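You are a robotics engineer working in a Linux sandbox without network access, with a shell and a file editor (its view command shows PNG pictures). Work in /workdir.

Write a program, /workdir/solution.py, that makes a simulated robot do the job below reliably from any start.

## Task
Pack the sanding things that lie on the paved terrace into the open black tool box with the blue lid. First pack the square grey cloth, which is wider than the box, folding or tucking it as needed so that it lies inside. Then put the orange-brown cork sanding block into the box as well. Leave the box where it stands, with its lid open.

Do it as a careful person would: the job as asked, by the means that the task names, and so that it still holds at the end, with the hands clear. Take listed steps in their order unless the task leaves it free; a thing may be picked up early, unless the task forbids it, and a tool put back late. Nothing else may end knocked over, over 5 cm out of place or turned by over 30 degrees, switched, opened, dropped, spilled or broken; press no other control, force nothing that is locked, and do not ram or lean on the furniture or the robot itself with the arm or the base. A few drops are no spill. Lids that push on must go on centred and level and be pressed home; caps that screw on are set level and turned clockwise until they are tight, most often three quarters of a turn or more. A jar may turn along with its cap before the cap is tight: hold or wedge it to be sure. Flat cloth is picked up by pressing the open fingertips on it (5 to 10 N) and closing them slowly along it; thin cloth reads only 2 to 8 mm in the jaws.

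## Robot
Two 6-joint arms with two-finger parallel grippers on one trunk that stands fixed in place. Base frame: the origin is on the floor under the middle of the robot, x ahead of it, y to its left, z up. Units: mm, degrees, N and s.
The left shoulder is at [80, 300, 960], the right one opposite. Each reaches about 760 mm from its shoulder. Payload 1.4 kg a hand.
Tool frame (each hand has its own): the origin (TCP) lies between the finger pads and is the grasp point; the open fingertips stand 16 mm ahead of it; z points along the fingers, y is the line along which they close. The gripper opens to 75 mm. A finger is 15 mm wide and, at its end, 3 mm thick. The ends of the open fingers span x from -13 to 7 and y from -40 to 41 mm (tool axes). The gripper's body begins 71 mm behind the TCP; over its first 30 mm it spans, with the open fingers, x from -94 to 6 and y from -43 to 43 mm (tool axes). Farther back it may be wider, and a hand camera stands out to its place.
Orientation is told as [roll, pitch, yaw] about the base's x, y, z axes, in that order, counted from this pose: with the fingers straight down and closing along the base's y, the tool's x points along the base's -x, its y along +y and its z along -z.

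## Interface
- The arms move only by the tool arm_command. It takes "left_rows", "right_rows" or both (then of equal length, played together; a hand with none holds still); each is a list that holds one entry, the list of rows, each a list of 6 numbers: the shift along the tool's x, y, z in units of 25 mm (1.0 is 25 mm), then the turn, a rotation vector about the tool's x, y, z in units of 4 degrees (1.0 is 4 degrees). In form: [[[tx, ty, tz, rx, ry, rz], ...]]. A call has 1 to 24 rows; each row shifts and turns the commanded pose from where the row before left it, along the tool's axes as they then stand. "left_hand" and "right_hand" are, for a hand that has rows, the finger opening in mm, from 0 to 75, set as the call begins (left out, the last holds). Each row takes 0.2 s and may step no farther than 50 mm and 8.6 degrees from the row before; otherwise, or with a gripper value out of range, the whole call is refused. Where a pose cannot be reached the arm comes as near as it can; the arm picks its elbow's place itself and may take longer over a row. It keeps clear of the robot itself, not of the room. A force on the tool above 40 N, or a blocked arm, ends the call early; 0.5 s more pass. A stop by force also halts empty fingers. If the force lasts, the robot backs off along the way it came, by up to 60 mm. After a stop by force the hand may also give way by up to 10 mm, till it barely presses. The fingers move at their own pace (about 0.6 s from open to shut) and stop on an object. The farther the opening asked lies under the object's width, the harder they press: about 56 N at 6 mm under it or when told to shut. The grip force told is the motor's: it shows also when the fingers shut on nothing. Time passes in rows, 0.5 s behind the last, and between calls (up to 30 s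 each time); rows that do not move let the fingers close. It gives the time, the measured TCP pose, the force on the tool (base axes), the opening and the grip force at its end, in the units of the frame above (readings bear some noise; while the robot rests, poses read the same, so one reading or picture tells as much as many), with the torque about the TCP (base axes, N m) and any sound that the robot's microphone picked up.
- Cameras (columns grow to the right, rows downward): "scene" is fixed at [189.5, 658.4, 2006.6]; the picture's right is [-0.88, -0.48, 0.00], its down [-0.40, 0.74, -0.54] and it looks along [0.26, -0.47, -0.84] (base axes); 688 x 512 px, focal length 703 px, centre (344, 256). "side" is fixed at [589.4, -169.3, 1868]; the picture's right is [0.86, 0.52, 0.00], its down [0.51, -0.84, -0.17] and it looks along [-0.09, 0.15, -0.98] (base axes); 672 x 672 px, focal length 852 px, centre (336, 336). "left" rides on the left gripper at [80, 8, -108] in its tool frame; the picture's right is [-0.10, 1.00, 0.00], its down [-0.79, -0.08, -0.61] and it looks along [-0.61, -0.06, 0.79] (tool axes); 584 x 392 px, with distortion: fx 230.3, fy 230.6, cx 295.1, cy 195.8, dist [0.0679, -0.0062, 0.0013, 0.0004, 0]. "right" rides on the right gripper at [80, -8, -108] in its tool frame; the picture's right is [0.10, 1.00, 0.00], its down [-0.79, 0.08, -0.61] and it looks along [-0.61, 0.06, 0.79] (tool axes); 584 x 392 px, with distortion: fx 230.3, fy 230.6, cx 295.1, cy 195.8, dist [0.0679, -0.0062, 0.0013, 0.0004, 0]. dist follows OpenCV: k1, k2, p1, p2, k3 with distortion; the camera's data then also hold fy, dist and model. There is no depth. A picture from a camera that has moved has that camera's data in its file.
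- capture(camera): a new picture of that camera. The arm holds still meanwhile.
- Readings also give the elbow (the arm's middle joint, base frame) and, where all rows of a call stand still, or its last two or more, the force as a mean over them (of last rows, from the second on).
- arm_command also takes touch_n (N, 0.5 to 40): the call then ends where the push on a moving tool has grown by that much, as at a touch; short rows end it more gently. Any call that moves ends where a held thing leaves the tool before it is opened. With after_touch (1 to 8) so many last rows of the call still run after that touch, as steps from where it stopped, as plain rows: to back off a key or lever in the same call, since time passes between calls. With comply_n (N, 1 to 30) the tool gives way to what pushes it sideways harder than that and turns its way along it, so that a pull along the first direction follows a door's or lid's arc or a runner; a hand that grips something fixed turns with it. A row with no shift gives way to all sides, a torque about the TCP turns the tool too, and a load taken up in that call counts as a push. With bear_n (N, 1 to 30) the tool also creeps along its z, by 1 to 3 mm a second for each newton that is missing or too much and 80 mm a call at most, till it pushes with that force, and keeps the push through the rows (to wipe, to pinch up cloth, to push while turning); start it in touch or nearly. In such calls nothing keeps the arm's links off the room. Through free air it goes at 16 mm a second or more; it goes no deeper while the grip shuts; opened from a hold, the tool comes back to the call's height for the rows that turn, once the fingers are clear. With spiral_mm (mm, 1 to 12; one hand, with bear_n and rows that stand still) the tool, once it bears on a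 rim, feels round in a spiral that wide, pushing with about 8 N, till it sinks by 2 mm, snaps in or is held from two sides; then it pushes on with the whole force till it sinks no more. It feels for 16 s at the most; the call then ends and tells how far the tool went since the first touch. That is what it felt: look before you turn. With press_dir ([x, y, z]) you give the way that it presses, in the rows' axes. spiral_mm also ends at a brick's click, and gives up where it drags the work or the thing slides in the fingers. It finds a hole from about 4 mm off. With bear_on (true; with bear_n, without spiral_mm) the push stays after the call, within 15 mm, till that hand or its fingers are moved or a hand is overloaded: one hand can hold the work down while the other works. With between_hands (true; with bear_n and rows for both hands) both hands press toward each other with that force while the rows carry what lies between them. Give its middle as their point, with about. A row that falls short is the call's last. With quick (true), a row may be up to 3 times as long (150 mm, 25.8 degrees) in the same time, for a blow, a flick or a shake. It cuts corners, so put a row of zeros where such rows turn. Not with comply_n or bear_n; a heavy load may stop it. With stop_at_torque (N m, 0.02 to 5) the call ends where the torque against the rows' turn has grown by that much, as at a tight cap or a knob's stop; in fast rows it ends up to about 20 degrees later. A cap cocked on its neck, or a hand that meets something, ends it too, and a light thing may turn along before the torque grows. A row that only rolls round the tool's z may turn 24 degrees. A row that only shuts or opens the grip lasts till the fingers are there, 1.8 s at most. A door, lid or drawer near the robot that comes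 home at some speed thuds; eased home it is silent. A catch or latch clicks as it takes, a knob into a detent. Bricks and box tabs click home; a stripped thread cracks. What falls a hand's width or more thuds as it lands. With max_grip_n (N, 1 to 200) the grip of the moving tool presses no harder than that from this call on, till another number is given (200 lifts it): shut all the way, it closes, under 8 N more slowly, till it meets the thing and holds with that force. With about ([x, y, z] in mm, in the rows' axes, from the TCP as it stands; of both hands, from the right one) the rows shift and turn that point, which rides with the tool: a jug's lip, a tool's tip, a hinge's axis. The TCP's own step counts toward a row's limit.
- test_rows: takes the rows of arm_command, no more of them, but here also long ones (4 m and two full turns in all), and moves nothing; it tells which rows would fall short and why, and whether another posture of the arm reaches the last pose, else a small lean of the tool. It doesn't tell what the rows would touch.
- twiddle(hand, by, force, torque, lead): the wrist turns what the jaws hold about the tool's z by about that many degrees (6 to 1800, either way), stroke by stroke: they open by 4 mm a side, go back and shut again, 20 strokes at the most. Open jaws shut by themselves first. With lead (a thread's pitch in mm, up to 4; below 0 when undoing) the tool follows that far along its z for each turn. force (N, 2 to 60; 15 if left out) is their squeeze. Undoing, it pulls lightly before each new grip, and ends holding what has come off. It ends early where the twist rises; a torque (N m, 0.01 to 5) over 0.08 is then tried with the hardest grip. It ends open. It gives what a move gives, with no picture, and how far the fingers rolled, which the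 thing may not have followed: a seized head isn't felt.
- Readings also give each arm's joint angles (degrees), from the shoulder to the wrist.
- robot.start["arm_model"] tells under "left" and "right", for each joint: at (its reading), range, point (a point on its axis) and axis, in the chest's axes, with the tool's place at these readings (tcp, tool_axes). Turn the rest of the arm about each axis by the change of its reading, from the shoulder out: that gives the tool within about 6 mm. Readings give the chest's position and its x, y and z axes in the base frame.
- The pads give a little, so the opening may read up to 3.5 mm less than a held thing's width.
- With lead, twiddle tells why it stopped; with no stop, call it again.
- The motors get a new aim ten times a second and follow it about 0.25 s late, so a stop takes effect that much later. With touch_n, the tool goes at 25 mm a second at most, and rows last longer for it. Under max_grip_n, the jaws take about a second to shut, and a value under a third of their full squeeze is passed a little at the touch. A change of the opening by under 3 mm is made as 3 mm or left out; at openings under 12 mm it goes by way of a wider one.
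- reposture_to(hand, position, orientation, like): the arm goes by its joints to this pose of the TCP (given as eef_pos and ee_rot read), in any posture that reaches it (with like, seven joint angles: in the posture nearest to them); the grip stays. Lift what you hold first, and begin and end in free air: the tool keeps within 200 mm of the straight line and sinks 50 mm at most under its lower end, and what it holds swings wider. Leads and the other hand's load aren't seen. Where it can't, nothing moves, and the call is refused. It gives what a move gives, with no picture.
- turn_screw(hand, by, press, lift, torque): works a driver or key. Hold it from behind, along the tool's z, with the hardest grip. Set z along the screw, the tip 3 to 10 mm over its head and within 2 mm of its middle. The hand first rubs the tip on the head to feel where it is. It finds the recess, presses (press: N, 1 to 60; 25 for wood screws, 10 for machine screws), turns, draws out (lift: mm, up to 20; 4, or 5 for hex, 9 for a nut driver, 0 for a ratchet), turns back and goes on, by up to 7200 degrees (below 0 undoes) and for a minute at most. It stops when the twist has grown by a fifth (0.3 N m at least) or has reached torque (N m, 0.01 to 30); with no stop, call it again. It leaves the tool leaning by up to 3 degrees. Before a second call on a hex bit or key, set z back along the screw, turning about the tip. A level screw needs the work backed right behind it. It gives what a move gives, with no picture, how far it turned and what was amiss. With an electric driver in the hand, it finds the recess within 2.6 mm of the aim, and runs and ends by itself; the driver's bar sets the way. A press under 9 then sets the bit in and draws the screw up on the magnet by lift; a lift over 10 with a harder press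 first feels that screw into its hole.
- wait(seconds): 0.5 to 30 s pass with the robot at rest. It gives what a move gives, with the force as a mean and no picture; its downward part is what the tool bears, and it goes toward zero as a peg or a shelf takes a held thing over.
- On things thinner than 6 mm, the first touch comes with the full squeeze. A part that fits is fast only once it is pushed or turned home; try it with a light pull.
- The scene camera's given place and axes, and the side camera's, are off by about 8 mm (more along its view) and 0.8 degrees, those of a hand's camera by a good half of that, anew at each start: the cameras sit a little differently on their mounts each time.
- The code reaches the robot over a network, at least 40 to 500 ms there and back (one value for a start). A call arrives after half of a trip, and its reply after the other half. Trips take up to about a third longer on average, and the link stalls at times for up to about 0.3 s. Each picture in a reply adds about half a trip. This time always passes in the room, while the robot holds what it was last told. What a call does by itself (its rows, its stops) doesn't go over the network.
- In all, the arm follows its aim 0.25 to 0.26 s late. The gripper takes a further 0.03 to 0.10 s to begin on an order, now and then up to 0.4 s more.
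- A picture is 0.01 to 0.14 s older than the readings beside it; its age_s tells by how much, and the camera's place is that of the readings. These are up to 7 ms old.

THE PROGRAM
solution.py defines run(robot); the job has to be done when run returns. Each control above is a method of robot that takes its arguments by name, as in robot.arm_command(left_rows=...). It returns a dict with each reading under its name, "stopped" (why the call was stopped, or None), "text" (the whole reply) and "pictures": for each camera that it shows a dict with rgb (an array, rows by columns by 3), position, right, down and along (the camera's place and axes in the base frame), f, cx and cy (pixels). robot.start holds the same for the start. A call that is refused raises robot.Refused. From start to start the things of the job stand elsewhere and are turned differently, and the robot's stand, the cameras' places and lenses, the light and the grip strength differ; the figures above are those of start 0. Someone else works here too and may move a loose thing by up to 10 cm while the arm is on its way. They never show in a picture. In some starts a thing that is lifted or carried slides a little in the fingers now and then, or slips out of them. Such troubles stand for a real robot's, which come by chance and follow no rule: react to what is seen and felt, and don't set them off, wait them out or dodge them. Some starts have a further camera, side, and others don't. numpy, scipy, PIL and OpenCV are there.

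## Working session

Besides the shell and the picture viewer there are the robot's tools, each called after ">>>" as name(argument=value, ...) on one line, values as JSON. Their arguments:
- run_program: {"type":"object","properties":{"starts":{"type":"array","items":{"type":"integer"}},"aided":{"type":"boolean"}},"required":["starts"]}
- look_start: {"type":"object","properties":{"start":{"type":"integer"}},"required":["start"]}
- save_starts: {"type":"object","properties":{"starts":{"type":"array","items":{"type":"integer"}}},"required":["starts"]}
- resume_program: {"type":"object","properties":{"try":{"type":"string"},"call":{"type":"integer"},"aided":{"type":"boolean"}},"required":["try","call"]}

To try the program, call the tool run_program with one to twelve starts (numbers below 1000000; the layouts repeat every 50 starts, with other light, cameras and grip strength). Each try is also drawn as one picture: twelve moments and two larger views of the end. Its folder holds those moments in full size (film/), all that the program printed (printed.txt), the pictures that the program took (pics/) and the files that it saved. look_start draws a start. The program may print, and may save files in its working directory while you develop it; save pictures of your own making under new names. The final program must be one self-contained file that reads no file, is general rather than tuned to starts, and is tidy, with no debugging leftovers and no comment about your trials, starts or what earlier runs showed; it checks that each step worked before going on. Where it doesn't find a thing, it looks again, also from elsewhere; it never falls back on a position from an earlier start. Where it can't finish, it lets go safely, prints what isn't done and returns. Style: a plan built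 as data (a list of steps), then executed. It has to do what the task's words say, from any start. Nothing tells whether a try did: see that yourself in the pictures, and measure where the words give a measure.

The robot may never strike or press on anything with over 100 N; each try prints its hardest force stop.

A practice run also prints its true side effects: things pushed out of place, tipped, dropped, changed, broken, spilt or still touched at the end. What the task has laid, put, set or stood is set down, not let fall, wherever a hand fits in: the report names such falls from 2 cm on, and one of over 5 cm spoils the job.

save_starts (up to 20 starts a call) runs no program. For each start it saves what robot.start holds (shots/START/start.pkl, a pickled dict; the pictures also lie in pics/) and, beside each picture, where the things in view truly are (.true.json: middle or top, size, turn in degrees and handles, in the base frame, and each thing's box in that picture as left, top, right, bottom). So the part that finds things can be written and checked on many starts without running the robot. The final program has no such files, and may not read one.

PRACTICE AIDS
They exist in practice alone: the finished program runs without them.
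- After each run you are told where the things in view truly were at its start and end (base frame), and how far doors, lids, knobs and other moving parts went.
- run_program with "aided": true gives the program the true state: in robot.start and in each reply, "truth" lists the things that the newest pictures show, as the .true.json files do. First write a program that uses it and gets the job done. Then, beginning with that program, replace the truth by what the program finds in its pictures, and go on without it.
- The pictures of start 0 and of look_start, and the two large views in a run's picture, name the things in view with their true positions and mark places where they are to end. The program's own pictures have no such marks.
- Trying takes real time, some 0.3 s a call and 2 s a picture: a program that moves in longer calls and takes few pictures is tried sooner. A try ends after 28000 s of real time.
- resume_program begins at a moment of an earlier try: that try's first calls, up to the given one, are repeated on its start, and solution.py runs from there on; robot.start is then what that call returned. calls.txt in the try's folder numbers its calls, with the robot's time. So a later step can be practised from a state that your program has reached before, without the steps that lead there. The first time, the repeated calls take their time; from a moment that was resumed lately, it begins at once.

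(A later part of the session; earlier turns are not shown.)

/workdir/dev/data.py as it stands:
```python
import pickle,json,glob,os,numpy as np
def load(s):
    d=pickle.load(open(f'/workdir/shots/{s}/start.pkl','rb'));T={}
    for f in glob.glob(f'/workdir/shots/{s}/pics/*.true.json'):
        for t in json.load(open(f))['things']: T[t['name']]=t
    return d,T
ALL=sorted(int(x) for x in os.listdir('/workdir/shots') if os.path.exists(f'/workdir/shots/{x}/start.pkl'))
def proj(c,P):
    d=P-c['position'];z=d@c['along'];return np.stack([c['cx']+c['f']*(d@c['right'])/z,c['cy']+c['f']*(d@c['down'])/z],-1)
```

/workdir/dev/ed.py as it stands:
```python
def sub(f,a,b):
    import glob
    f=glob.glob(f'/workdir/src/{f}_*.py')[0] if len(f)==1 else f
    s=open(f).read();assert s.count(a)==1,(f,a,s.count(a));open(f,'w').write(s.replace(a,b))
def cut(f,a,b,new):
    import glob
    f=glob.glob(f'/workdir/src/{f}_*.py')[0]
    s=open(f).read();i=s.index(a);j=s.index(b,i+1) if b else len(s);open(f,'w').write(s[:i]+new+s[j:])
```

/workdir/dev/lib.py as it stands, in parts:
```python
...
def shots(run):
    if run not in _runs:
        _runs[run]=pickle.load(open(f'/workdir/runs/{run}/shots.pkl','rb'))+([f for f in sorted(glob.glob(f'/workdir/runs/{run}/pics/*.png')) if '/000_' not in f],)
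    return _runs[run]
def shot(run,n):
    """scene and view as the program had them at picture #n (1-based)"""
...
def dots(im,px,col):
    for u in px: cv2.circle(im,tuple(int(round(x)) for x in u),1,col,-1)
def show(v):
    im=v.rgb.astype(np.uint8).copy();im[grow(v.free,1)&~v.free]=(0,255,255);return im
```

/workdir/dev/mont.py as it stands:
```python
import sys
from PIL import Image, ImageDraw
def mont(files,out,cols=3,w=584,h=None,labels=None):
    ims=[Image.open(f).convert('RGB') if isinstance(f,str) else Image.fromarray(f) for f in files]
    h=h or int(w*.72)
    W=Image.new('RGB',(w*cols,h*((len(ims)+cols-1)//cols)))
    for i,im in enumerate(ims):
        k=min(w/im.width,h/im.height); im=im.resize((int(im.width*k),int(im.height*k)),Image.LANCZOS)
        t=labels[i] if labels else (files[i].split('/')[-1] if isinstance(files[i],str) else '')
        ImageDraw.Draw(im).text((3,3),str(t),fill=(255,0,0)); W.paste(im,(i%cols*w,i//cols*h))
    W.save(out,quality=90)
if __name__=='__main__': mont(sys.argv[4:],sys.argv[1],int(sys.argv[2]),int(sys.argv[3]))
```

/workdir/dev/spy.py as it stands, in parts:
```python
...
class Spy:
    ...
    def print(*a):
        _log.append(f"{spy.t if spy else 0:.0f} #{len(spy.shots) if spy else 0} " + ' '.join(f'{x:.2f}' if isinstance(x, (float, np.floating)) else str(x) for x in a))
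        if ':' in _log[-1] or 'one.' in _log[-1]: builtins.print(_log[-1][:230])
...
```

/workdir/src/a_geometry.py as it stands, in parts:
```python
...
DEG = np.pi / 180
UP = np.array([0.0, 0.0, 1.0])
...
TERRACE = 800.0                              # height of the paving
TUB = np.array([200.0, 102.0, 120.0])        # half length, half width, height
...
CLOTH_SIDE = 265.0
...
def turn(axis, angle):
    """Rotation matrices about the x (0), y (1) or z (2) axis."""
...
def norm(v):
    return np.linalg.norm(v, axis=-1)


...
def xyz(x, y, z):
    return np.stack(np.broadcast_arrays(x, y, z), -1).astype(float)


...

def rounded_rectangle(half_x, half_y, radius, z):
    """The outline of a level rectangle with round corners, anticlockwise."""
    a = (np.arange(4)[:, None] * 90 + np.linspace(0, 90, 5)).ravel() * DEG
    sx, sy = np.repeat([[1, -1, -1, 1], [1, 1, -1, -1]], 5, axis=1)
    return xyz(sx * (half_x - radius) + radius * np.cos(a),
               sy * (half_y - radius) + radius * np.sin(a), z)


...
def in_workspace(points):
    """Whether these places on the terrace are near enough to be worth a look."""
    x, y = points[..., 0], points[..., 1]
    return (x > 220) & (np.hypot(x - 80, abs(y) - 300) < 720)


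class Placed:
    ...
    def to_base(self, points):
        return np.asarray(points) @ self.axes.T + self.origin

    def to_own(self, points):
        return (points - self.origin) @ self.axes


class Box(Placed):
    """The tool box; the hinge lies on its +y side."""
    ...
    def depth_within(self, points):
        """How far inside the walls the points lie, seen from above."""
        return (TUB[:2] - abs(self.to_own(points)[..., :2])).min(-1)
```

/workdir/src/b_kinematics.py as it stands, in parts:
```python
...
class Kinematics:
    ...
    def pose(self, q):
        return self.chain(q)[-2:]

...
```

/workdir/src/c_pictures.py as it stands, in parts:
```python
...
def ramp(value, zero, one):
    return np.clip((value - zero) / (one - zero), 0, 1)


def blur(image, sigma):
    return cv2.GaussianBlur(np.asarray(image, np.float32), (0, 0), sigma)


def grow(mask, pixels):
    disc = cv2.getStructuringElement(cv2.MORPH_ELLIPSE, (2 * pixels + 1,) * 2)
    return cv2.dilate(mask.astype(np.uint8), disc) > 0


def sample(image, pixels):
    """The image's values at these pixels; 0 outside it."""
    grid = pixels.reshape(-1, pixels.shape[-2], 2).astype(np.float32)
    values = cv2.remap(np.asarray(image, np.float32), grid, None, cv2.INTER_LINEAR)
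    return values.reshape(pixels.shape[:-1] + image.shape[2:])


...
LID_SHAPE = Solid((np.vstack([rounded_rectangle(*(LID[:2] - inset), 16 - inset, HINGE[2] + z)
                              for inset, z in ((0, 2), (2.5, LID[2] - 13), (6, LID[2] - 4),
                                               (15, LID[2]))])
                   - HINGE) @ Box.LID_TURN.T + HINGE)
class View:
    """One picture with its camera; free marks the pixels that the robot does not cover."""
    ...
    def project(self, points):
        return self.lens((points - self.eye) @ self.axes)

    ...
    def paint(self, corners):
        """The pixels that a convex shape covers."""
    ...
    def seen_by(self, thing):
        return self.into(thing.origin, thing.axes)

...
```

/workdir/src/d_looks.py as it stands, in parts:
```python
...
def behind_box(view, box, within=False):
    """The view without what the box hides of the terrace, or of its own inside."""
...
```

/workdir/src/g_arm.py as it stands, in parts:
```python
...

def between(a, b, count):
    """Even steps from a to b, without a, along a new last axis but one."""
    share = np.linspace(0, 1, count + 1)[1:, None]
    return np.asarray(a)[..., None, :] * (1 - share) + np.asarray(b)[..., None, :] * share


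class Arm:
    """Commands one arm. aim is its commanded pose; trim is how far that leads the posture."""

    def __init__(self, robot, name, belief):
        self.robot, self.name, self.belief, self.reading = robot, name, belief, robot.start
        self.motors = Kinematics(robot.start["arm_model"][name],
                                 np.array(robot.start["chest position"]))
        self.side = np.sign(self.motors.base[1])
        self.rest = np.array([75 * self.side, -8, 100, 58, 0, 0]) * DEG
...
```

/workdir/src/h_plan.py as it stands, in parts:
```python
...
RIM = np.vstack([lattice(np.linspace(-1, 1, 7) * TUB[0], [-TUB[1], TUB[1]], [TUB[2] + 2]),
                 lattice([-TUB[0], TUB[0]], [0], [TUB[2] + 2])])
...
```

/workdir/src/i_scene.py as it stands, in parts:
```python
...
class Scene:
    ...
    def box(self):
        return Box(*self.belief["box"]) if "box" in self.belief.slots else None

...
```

View /workdir/pics/a.jpg

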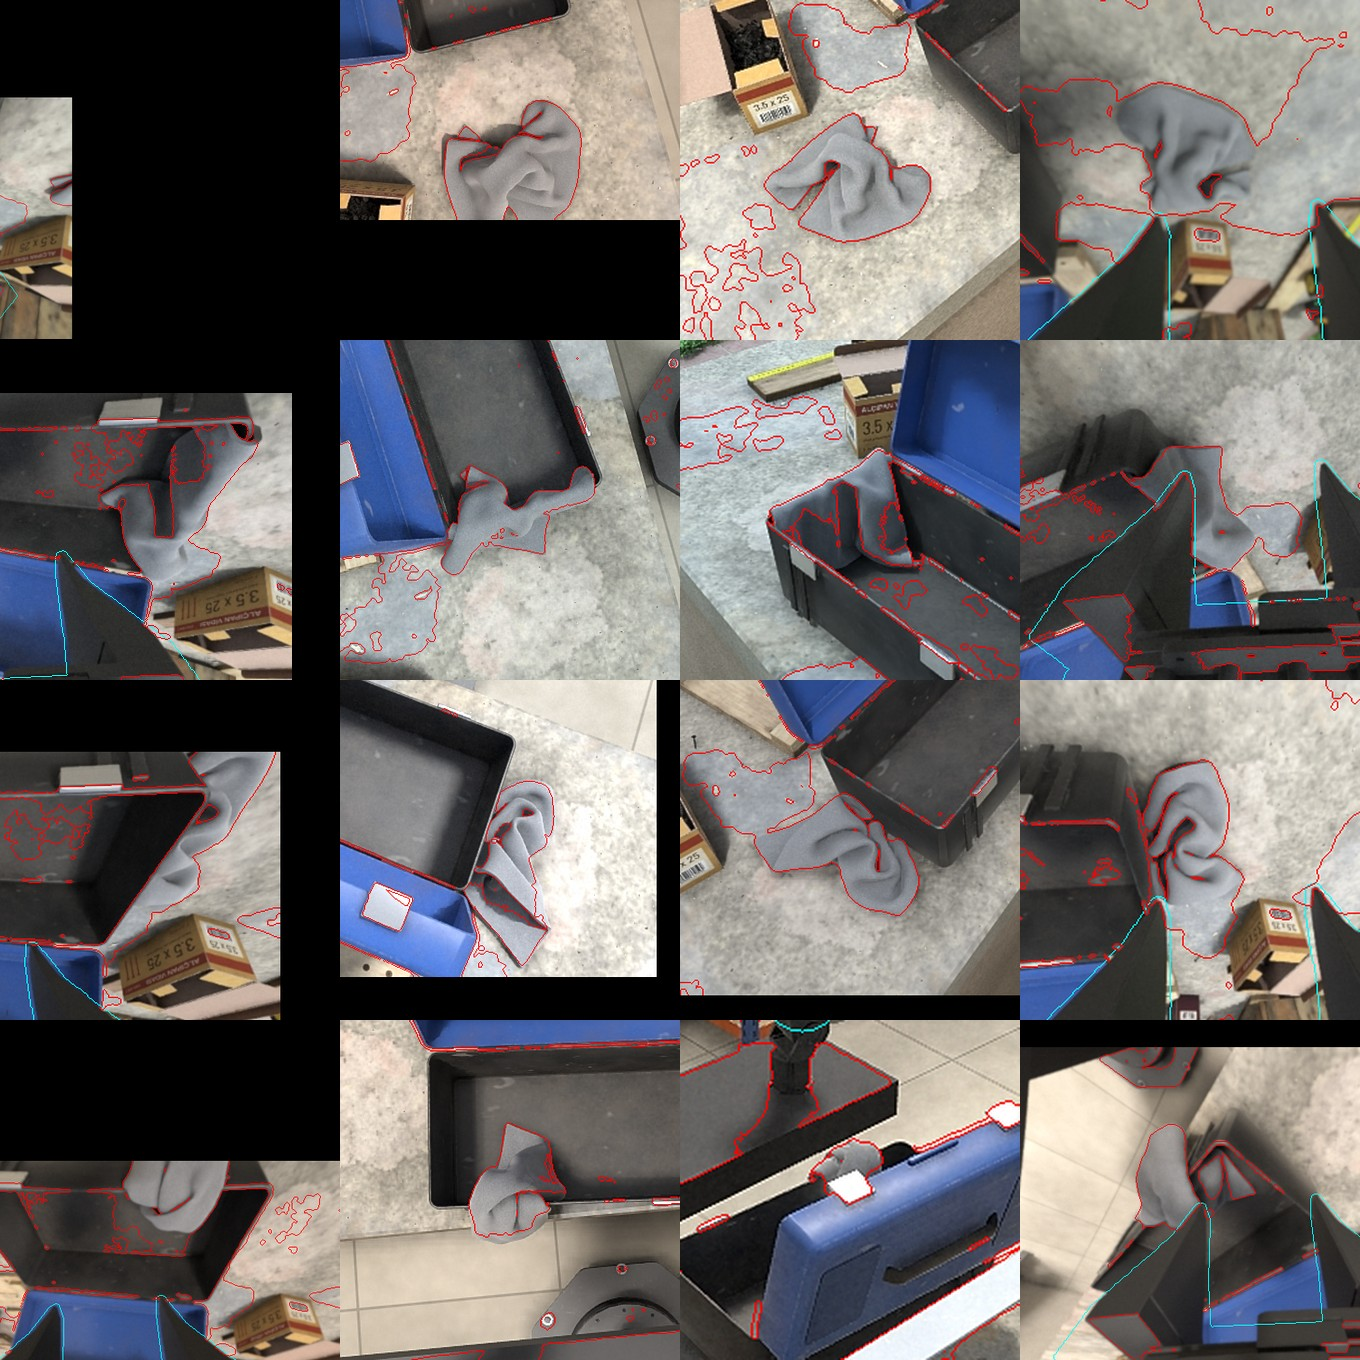

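```bash
cd /workdir && rm -rf src_bak2 && cp -r src src_bak2 && for r in runs/009* runs/01*; do echo -n "$r "; grep "TRUE rag" $r/log.txt | tail -1 | cut -c1-100; done; cd dev; cat > tmp.py <<'E'
from lib import *
for run in ['009_start8','010_start2','011_start59']:
    print(run,[(n,s[0],s[1][:14]) for n,s in enumerate(shots(run)[1],1)])
E
python tmp.py
```

```text
runs/009_start11 101 #14       TRUE rag [540.  58. 832.   0.] 889.00
runs/009_start24 88 #14       TRUE rag [538. 124. 831.   0.] 889.00
runs/009_start26 104 #14       TRUE rag [ 616. -111.  829.    0.] 893.00
runs/009_start5 94 #14       TRUE rag [518.  56. 830.   0.] 881.00
runs/009_start7 61 #9       TRUE rag [561. 338. 806.   0.] 835.00
runs/009_start8 116 #14       TRUE rag [569. 141. 830.   0.] 878.00
runs/010_start15 84 #12       TRUE rag [469. 175. 830.   0.] 887.00
runs/010_start2 84 #11       TRUE rag [620.  43. 835.   0.] 895.00
runs/010_start24 102 #11       TRUE rag [528. 119. 834.   0.] 902.00
runs/010_start5 112 #11       TRUE rag [520.  52. 825.   0.] 869.00
runs/010_start7 91 #11       TRUE rag [602.  17. 836.   0.] 896.00
runs/011_start50 80 #9       TRUE rag [645. 395. 820.   0.] 875.00
runs/011_start53 65 #9       TRUE rag [485. 400. 828.   0.] 886.00
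runs/011_start54 72 #9       TRUE rag [578. 179. 874.   0.] 937.00
runs/011_start56 67 #9       TRUE rag [540. 320. 822.   0.] 877.00
runs/011_start59 90 #9       TRUE rag [616. 141. 823.   0.] 872.00
runs/011_start62 77 #9       TRUE rag [368. 146. 887.   0.] 955.00
runs/011_start66 59 #9       TRUE rag [546. 337. 818.   0.] 860.00
runs/011_start69 61 #9       TRUE rag [544.  98. 830.   0.] 883.00
009_start8 [(1, 'side', 'find the tool '), (2, 'scene', 'find the tool '), (3, 'side', 'find the cloth'), (4, 'scene', 'find the cloth'), (5, 'left', 'find the cloth'), (6, 'left', 'calibrate the '), (7, 'left', 'calibrate the '), (8, 'left', 'reach for the '), (9, 'left', 'reach for the '), (10, 'left', 'lift the cloth'), (11, 'side', 'lower the clot'), (12, 'scene', 'lower the clot'), (13, 'side', 'lower the clot'), (14, 'scene', 'lower the clot'), (15, 'left', 'check the clot'), (16, 'side', 'find the block'), (17, 'scene', 'find the block'), (18, 'right', 'find the block'), (19, 'right', 'calibrate the '), (20, 'right', 'calibrate the '), (21, 'right', 'reach for the '), (22, 'right', 'grip the block')]
010_start2 [(1, 'side', 'find the tool '), (2, 'scene', 'find the tool '), (3, 'side', 'find the cloth'), (4, 'scene', 'find the cloth'), (5, 'left', 'find the cloth'), (6, 'left', 'calibrate the '), (7, 'left', 'calibrate the '), (8, 'left', 'reach for the '), (9, 'left', 'reach for the '), (10, 'side', 'lower the clot'), (11, 'scene', 'lower the clot'), (12, 'left', 'see that the c'), (13, 'side', 'see that the c'), (14, 'scene', 'see that the c'), (15, 'side', 'find the sandi'), (16, 'scene', 'find the sandi'), (17, 'right', 'find the sandi'), (18, 'right', 'calibrate the '), (19, 'right', 'calibrate the '), (20, 'right', 'calibrate the '), (21, 'right', 'reach for the '),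 (22, 'right', 'grip the block'), (23, 'right', 'grip the block'), (24, 'right', 'grip the block'), (25, 'side', 'carry the bloc'), (26, 'scene', 'carry the bloc'), (27, 'right', 'carry the bloc'), (28, 'right', 'carry the bloc'), (29, 'right', 'set the block '), (30, 'right', 'see that the b'), (31, 'side', 'see that the b'), (32, 'scene', 'see that the b')]
011_start59 [(1, 'side', 'find the tool '), (2, 'scene', 'find the tool '), (3, 'side', 'find the cloth'), (4, 'scene', 'find the cloth'), (5, 'left', 'find the cloth'), (6, 'left', 'calibrate the '), (7, 'left', 'calibrate the '), (8, 'left', 'reach for the '), (9, 'left', 'reach for the '), (10, 'left', 'gather'), (11, 'side', 'gather'), (12, 'scene', 'gather'), (13, 'left', 'gather')]
```

```bash
cd /workdir/dev && cat > cache.py <<'E'
from lib import *
def build(run):
    out=[]
    for n,s in enumerate(shots(run)[1],1):
        sc,v=shot(run,n) if 'box' in s[3]['slots'] else (None,None)
        if v is None: continue
        p=dict(s[2],rgb=v.rgb.astype(np.uint8),position=v.eye,right=v.axes[:,0],down=v.axes[:,1],along=v.axes[:,2])
        out.append(dict(run=run,n=n,cam=s[0],step=s[1],p=p,free=v.free,box=sc.box.pose(),truth=s[5]))
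    return out
def cached(run):
    f=f'/tmp/cache_{run}.pkl'
    if not os.path.exists(f): pickle.dump(build(run),open(f,'wb'))
    return pickle.load(open(f,'rb'))
def mk(e):
    v=View(e['p']);v.free=e['free'];return v,Box(*e['box'])
def runs(*pats): return sorted(os.path.basename(p) for pat in pats for p in glob.glob(f'/workdir/runs/{pat}*'))
if __name__=='__main__':
    for r in runs(*sys.argv[1:]): cached(r)
E
(python cache.py 009 & python cache.py 01; wait); ls /tmp/cache* | wc -l
cat > tmp.py <<'E'
from cache import *
ims=[];L=[]
for r in runs('009','01'):
    for e in cached(r):
        if e['cam']=='left' and (e['step'][:9] in('check the','see that ') or e['step']=='gather' and e['n']==10):
            v,b=mk(e);im=show(v);dots(im,v.project(b.to_base(RIM)),(255,0,0));ims.append(im);L.append(r)
mont(ims,'../pics/a.jpg',4,400,270,L)
E
rm -f ../pics/a.jpg; python tmp.py
```

```text
19
```

View /workdir/pics/a.jpg

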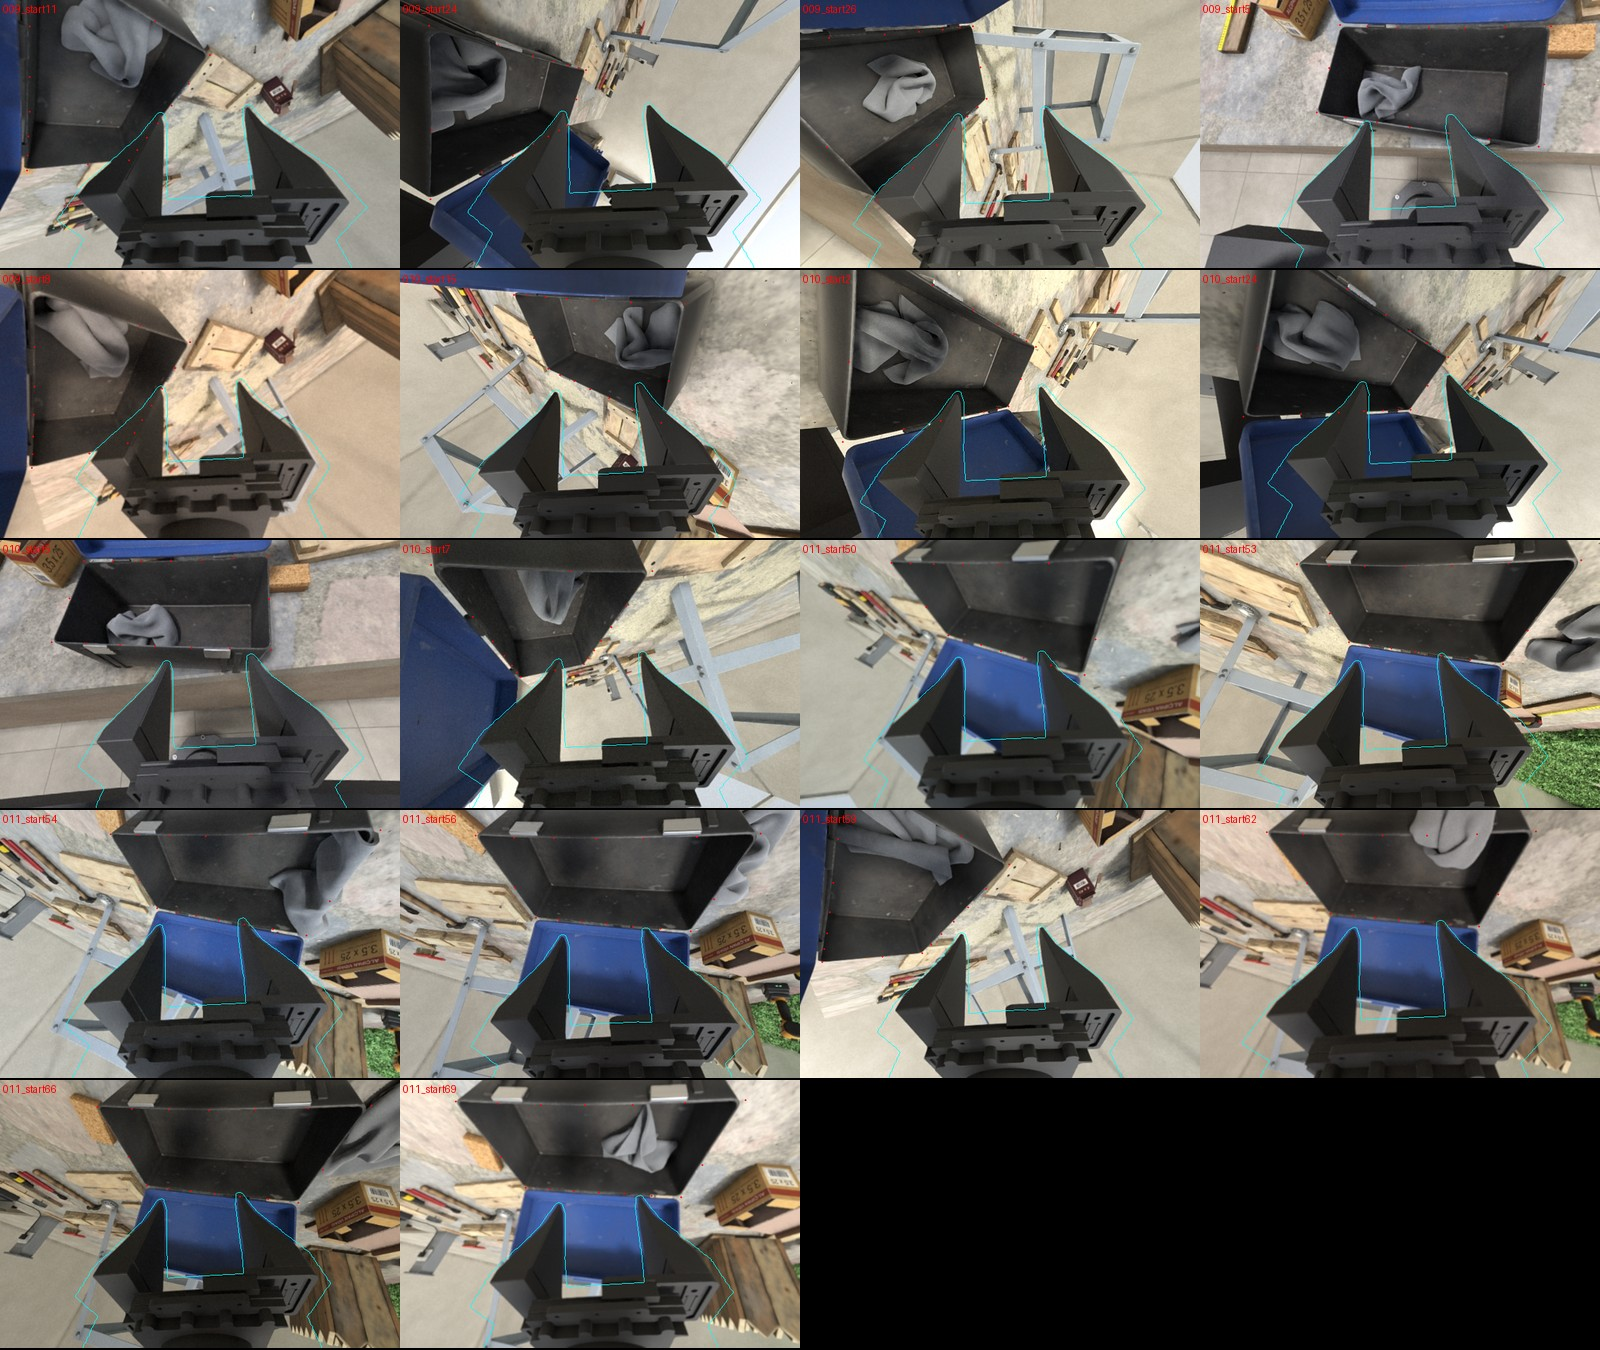

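```bash
cd /workdir/dev && cat > tmp.py <<'E'
from cache import *
def feat(v,b):
    inside=~grow(~behind_box(v,b,True).free,int(10*v.focal[0]/norm(v.eye-b.origin)))
    if inside.sum()<500: return None
    w=blur(v.tint[...,0],1.5);sh=blur(v.shade,1.0)
    w=w-np.percentile(w[inside],60);sh=sh-np.percentile(sh[inside],40)
    return inside,w,sh
ims=[];L=[]
for r in runs('009','01'):
    line=r
    for e in cached(r):
        if e['step'][:9] in('check the','see that ','gather','calibrate','find the ') and e['n']>2:
            v,b=mk(e);f=feat(v,b)
            if not f: continue
            inside,w,sh=f
            m=inside*ramp(w,-0.03,-0.06)*ramp(sh,0.15,0.35)*(v.blueness<.5)
            G=b.to_base(xyz(*np.meshgrid(np.arange(-190,191,5),np.arange(-95,96,5)),35))
            px=v.project(G);ev=sample(m,px);seen=sample(inside,px)
            t=b.to_own(e['truth']['rag'][:3]);isin=abs(t[0])<170 and abs(t[1])<75
            sc=blur(ev,7)
            line+=f" {e['cam'][:2]}{'+' if isin else '-'}{sc.max()*100:.0f}/{seen.mean()*100:.0f}"
    print(line)
E
python tmp.py
```

```text
009_start11 si-0/97 sc-3/78 le-0/18 le-0/73 le-9/82 le+76/91 si+69/97 sc+62/78 ri+0/6 ri+66/84 ri+67/86 ri+61/67
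009_start24 si-0/95 sc-0/61 le-1/28 le-3/65 le-16/83 le+36/80 si+74/95 sc+53/61 ri+0/15 ri+75/83 ri+74/83 ri+81/67
009_start26 si-1/92 sc-1/86 le-28/86 le-1/83 le+75/92 si+70/92 sc+81/86 ri+72/46 ri+79/90 ri+81/87 ri+79/88
009_start5 si-0/97 sc-5/75 le-0/18 le-0/64 le-4/90 le+79/87 si+73/97 sc+77/76 ri+0/7 ri+65/69 ri+82/90
009_start7 si-0/92 sc-7/68 le-0/8 le-1/80 le-24/85
009_start8 si-0/92 sc-8/66 le-0/9 le-0/81 le-5/83 le+73/88 si+77/92 sc+70/66 ri+29/28 ri+80/70 ri+85/87
010_start15 si-0/92 sc-0/57 le-1/18 le-0/72 le-6/88 le-1/76 le+40/80 si+70/92 sc+40/57 si+70/92 sc+40/57 ri+0/9 ri+72/70 ri+68/84 ri+62/85 si+74/92 sc+59/57
010_start2 si-0/90 sc-1/62 le-0/10 le-2/65 le-11/88 le+58/93 si+60/90 sc+56/61 si+60/90 sc+56/61 ri+80/75 ri+78/86 ri+83/72 ri+68/81 si+61/90 sc+59/62
010_start24 si-0/95 sc-0/61 le-1/28 le-2/80 le-18/87 le+69/91 si+59/95 sc+59/62 si+59/95 sc+58/62 ri+0/15 ri+77/82 ri+74/83 ri+74/72 si+59/95 sc+59/61 si+59/95 sc+59/61 ri+0/14 ri+85/74 si+72/95 sc+72/61
010_start5 si-0/97 sc-5/75 le-0/19 le-0/65 le-3/91 le+76/76 si+79/97 sc+82/76 si+79/97 sc+83/76 ri+0/6 ri+71/69 ri+81/89 ri+79/77 si+80/97 sc+85/76
010_start7 si-0/92 sc-7/68 le-0/8 le-2/74 le-27/84 le+68/78 si+66/92 sc+69/68 si+66/92 sc+69/68 ri+0/9 ri+66/78 ri+79/82 ri+71/81 si+68/92 sc+68/68
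011_start50 si-0/99 sc-0/68 le-0/21 le-0/59 le-4/84 le-1/76 si-0/99 sc-0/68 le-0/17
011_start53 si-0/96 sc-0/68 le-0/1 le-0/75 le-1/93 le-1/77 si-0/96 sc-0/69 le-0/14
011_start54 si-0/97 sc-0/59 le-0/17 le-0/69 le-4/87 le-59/77 si-56/97 sc-47/59 le-3/49
011_start56 si-0/92 sc-0/74 le-0/25 le-0/66 le-3/92 le-1/77 si-0/92 sc-0/73 le-0/52
011_start59 si-0/90 sc-3/51 le-0/6 le-1/80 le-7/90 le+65/82 si+75/90 sc+47/52 le+0/34
011_start62 si-0/96 sc-0/6 le-0/14 le-0/68 le-6/89 le-53/77 si-51/96 sc-0/6 le-51/48
011_start66 si-0/95 sc-0/88 le-0/24 le-0/65 le-0/83 le-2/77 si-0/95 sc-0/89 le-1/34
011_start69 si-0/95 sc-6/82 le-0/19 le-0/63 le-0/83 le+83/77 si+81/95 sc+64/83 le+40/75
```

```bash
cd /workdir && cat > src/e_cloth.py <<'E'
# ---------------------------------------------------------------- the cloth in pictures

CELL = 4.0
CELLS = xyz(*np.meshgrid(np.arange(200, 960, CELL), np.arange(-900, 900, CELL)), TERRACE + 5)
BOX_CELLS = xyz(*np.meshgrid(np.arange(-192, 193, CELL), np.arange(-96, 97, CELL)), 35)
RIM_CORNERS = TUB * [[1, 1, 1], [-1, 1, 1], [-1, -1, 1], [1, -1, 1]] * [0.985, 0.97, 1]
RIM_LINE = np.vstack(between(RIM_CORNERS, np.roll(RIM_CORNERS, 1, 0), 40)[:, 1:-2])
HEAP_HEIGHT = 35.0

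# Where to pinch the cloth, how far beside that would do, and the rim's direction if it lies on it.
Cloth = namedtuple("Cloth", "spot leeway rim", defaults=[None])


def lightness(view):
    """The shade of each pixel against that of the lit paving."""
    return view.shade - np.percentile(view.shade[view.free], 85)


def cloth_colour(view):
    """How much each pixel has the cloth's cool, light grey, from 0 to 1."""
    warmth, green = np.moveaxis(blur(view.tint, 1.5), 2, 0)
    light = lightness(view)
    warmth = warmth - np.median(warmth[view.free & (light > -0.12)]) / 2
    return (ramp(warmth, -0.04, -0.07) * ramp(warmth, -0.22, -0.18) * ramp(abs(green), 0.04, 0.025)
            * ramp(light, -1.3, -1.0))


def mosaic(views, cells, shown, features):
    """Maps over the cells of features(view, pixels), from all views; then which cells were seen."""
    total, weights = 0, 1e-6
    for view in views:
        pixels, rays = view.project(cells), view.eye - cells
        weight = sample(shown(view), pixels) * rays[..., 2] * 400 / norm(rays) ** 2
        if weight.sum() > 20:
            total, weights = total + weight * features(view, pixels), weights + weight
    return total / weights * np.ones(cells.shape[:2]), weights > 0.02


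def on_terrace(views, box, cells, features):
    return mosaic(views, cells, lambda view: ~grow(~behind_box(view, box).free, 3), features)


def flat_cloth_scores(views, box):
    """For each of the CELLS, how well a smooth grey square lies around it, up to 1."""

    def smooth_grey(view, pixels):
        shade = sample(blur(view.shade, 0.9), pixels)
        rough = blur(abs(blur(shade, 0.6) - blur(shade, 1.6)), 1.3)
        return sample(cloth_colour(view), pixels) * (0.6 + 1.4 * ramp(rough, 0.014, 0.007)) - 0.8

    evidence = on_terrace(views, box, CELLS, smooth_grey)[0]
    around = xyz(*np.meshgrid(*[np.arange(-56, 57) * CELL] * 2), 0)
    scores = []
    for yaw in np.arange(0, 90, 10) * DEG:
        beyond = abs(around @ turn(2, yaw)).max(-1) - CLOTH_SIDE / 2
        square = (beyond < -8) - 1.0 * ((beyond > 0) & (beyond < 25))
        scores.append(cv2.filter2D(evidence, -1, square / (square > 0).sum(),
                                   borderType=cv2.BORDER_CONSTANT))
    return np.max(scores, 0) * in_workspace(CELLS) / 1.56


def heap_scores(views, box):
    """For each of the CELLS, how well a creased grey heap lies around it, up to 1."""

    def creased_grey(view, pixels):
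        colour, shade = sample(cloth_colour(view), pixels), sample(blur(view.shade, 1.5), pixels)
        within = ~grow(~grow(colour > 0.5, 2), 5)
        creases = abs(blur(shade, 1) - blur(shade, 3)) * within
        return blur(colour, 10) * ramp(blur(creases, 10), 0.008, 0.03)

    return on_terrace(views, box, CELLS + 20 * UP, creased_grey)[0] * in_workspace(CELLS)


def best_cell(scores, cells=CELLS):
    return cells[scores == scores.max()][0]


def cloth_on_rim(views, box):
    """The middle of the longest stretch where no view shows the black rim; or None."""
    points = box.to_base(RIM_LINE)
    covered, bare = np.zeros((2, len(points)), bool)
    for view in views:
        own, pixels = view.seen_by(box), view.project(points)
        shown = sample(~grow(~view.free | own.paint(LID_SHAPE.corners), 1), pixels) > 0.99
        darkest = sample(ndimage.minimum_filter(blur(lightness(view), 0.7), 9), pixels)
        covered |= shown & (sample(cloth_colour(view), pixels) > 0.5)
        bare |= shown & (darkest < -1.15)
    stretch = ndimage.gaussian_filter1d(1.0 * (covered & ~bare), 4, mode="wrap")
    best = np.argmax(stretch)
    cloth_on_rim.dbg = stretch.max(), covered, bare  #DBG
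    if stretch[best] < 0.35:
        return None
    return Cloth(points[best] + 22 * UP, 1, box.axes[:, np.argmin(abs(RIM_LINE[best] / TUB))])


def cloth_in_box(views, box):
    """Where something lighter and cooler than the tub lies in it; or None."""

    def inside(view):
        return ~grow(~behind_box(view, box, within=True).free, 6)

    def lighter_grey(view, pixels):
        tub, warmth, shade = inside(view), blur(view.tint[..., 0], 1.5), blur(view.shade, 1)
        return sample(ramp(warmth - np.percentile(warmth[tub], 60), -0.03, -0.06) * ~view.blue
                      * ramp(shade - np.percentile(shade[tub], 40), 0.15, 0.35), pixels)

    cells = box.to_base(BOX_CELLS)
    scores = blur(mosaic(views, cells, inside, lighter_grey)[0], 9)
    print('in box', box.to_own(best_cell(scores, cells)), scores.max())  #DBG
    return best_cell(scores, cells) if scores.max() > 0.25 else None


def find_cloth(views, box):
    """The cloth where it lies spread or heaped on the terrace, or over the box's rim; or None."""
    flat, heap = flat_cloth_scores(views, box), heap_scores(views, box)
    print('cloth', best_cell(flat), flat.max(), best_cell(heap), heap.max())  #DBG
    if flat.max() > max(0.4, heap.max()):
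        return Cloth(best_cell(flat), 90)
    heaped = Cloth(best_cell(heap) + HEAP_HEIGHT * UP, 25) if heap.max() > 0.4 else None
    return cloth_on_rim(views, box) or heaped


E
cd dev; python - <<'E'
from ed import *
cut('g','def between(','class Arm','')
sub('a','def rounded_rectangle(','''def between(a, b, count):
    """Even steps from a to b, without a, along a new last axis but one."""
    share = np.linspace(0, 1, count + 1)[1:, None]
    return np.asarray(a)[..., None, :] * (1 - share) + np.asarray(b)[..., None, :] * share


def rounded_rectangle(''')
E
cat > t_cloth.py <<'E'
from cache import *
import lib
for r in runs(*sys.argv[1:]):
    line=r[2:3]+r[9:]
    for e in cached(r):
        if e['step'][:9] in('check the','see that ','gather','find the ','reach for') and e['n']>2 and e['n']<19:
            v,b=mk(e);t=e['truth']['rag'][:3];o=b.to_own(t)
            kind='flat' if t[2]<808 else 'rim' if t[2]>860 else 'in' if b.depth_within(t)>0 else 'heap'
            f,h=flat_cloth_scores([v],b),heap_scores([v],b);near=norm((CELLS-t)[...,:2])<110
            cloth_on_rim([v],b)
            if kind not in line: line+=' |'+kind+'|'
            tag=lambda s:f"{s.max()*100:.0f}"+(f"@{norm((best_cell(s)-t)[:2]):.0f}" if s.max()>.25 else '')
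            line+=f" {e['cam'][:2]}:{tag(f)},{tag(h)},{cloth_on_rim.dbg[0]*100:.0f}"
    print(line,flush=True)
E
(python t_cloth.py 009 010_start1 010_start2 > /tmp/o1 & python t_cloth.py 010_start5 010_start7 011 >/tmp/o2; wait; cat /tmp/o1 /tmp/o2)
```

```text
911 |flat| si:66@10,94@34,0 sc:58@13,39@59,0 le:84@5,16,0 le:82@6,29@86,0 le:17,86@4,10 |in| le:7,57@234,79 si:10,56@321,0 sc:11,9,0 ri:14,74@363,47
924 |flat| si:58@8,93@19,0 sc:64@16,97@248,0 le:80@7,25,0 le:83@7,25@67,0 le:14,88@11,0 |in| le:12,0,38 si:12,24,10 sc:23,97@295,0 ri:15,80@812,0
926 |flat| si:90@9,36@559,0 sc:72@10,0,0 le:80@3,24,0 le:78@4,27@239,0 le:21,89@25,0 |in| le:7,0,0 si:11,28@319,0 sc:11,3,0 ri:7,26@156,47
95 |flat| si:69@10,93@37,0 sc:54@17,49@67,0 le:84@10,24,0 le:82@5,43@78,0 le:19,88@13,0 |in| le:10,59@299,0 si:12,49@297,0 sc:12,20,10 ri:10,64@800,46
97 |flat| si:62@13,93@21,0 sc:49@73,46@45,20 le:86@10,20,0 le:83@5,37@75,0 le:19,91@4,0
98 |flat| si:74@16,89@71,0 sc:77@14,53@632,0 le:83@6,8,0 le:80@5,30@95,0 le:21,86@31,0 |in| le:9,61@284,40 si:11,19,0 sc:10,48@362,0 ri:20,33@365,0
015 |flat| si:40@9,95@15,0 sc:82@10,58@240,29 le:60@68,26@159,0 le:81@9,26@100,0 le:7,72@31,0 |in| le:12,0,29 si:12,0,0 sc:12,55@302,20 si:12,0,0 sc:12,55@302,20 ri:13,78@863,0
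02 |flat| si:92@13,19,10 sc:52@9,95@25,0 le:81@7,19,0 le:81@6,38@85,0 le:7,16,0 |in| le:13,0,0 si:11,13,0 sc:12,1,54 si:11,19,0 sc:12,1,54 ri:8,54@248,0
024 |flat| si:58@8,93@24,0 sc:64@16,97@248,0 le:80@7,21,0 le:82@8,23,0 le:6,69@26,0 |in| le:13,0,0 si:12,11,0 sc:23,97@307,0 si:12,11,0 sc:23,97@305,0 ri:15,80@804,0
05 |flat| si:69@10,93@37,0 sc:54@17,48@72,0 le:84@10,21,0 le:83@5,39@78,0 le:7,0,0 |in| le:9,43@338,66 si:12,50@298,0 sc:12,42@362,10 si:12,49@298,0 sc:12,20,10 ri:11,64@795,37
07 |flat| si:62@13,93@18,0 sc:49@73,45@45,20 le:86@10,21,0 le:82@5,36@81,0 le:7,19,0 |in| le:9,0,50 si:11,63@267,0 sc:9,9,0 si:11,63@267,0 sc:9,8,0 ri:16,65@295,0
150 |flat| si:65@7,94@20,0 sc:94@11,9,0 le:86@10,14,0 le:82@4,30@95,0 le:7,29@45,0 |heap| le:9,23,10 si:10,78@18,0 sc:10,82@30,0 le:17,82@29,0
153 |flat| si:55@16,94@41,0 sc:40@26,53@59,10 le:84@8,36@121,0 le:84@10,32@84,0 le:7,0,0 |heap| le:8,63@43,10 si:12,66@24,0 sc:9,76@56,20 le:18,77@9,0
154 |flat| si:60@11,94@19,0 sc:65@19,53@88,29 le:83@12,14,0 le:81@7,34@85,0 le:7,63@45,0 |rim| le:8,57@160,100 si:10,56@347,92 sc:12,35@304,98 le:13,39@158,94
156 |flat| si:58@5,95@25,0 sc:65@7,93@13,47 le:85@3,10,10 le:85@5,23,0 le:7,0,0 |heap| le:7,37@63,41 si:11,57@13,0 sc:9,75@36,47 le:18,82@92,0
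159 |flat| si:53@4,96@20,0 sc:41@5,95@17,0 le:83@5,11,0 le:84@7,29@93,0 le:18,89@25,0 |in| le:12,50@216,79 si:12,52@209,0 sc:12,0,20 le:10,14,0
162 |flat| si:74@3,93@41,0 sc:24,98@91,0 le:84@11,13,0 le:82@5,27@85,0 le:7,69@35,0 |rim| le:22,76@825,82 si:11,63@21,59 sc:16,94@432,62 le:11,69@59,74
166 |flat| si:90@3,25,0 sc:67@1,93@27,0 le:82@4,16,0 le:83@7,33@81,0 le:12,80@24,0 |heap| le:7,65@28,52 si:11,77@23,0 sc:12,80@27,0 le:12,76@14,29
169 |flat| si:68@7,94@27,0 sc:49@15,53@760,0 le:84@11,14,10 le:83@7,30@84,0 le:7,0,0 |in| le:12,32@222,45 si:12,13,0 sc:12,50@526,0 le:8,18,10
```

```bash
cd /workdir/dev && cat > tmp.py <<'E'
from cache import *
ims=[];L=[]
for r in runs('009','01'):
    for e in cached(r):
        if e['step'][:9] in('check the','see that ','gather') and e['n']<19:
            v,b=mk(e);cloth_on_rim([v],b);s,c,ba=cloth_on_rim.dbg
            if s>.4 and len(ims)<16:
                im=show(v);px=v.project(b.to_base(RIM_LINE));dots(im,px[ba],(0,255,0));dots(im,px[c&~ba],(255,0,0))
                u,w=px[np.argmax(ndimage.gaussian_filter1d(1.*(c&~ba),4))].astype(int)
                ims.append(np.pad(im,((99,99),(99,99),(0,0)))[w+29:w+169,u:u+198]);L.append(f"{r} {e['cam']} {s:.2f}")
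mont(ims,'../pics/a.jpg',4,396,280,L)
E
rm -f ../pics/a.jpg; python tmp.py
```

```text
(no output)
```

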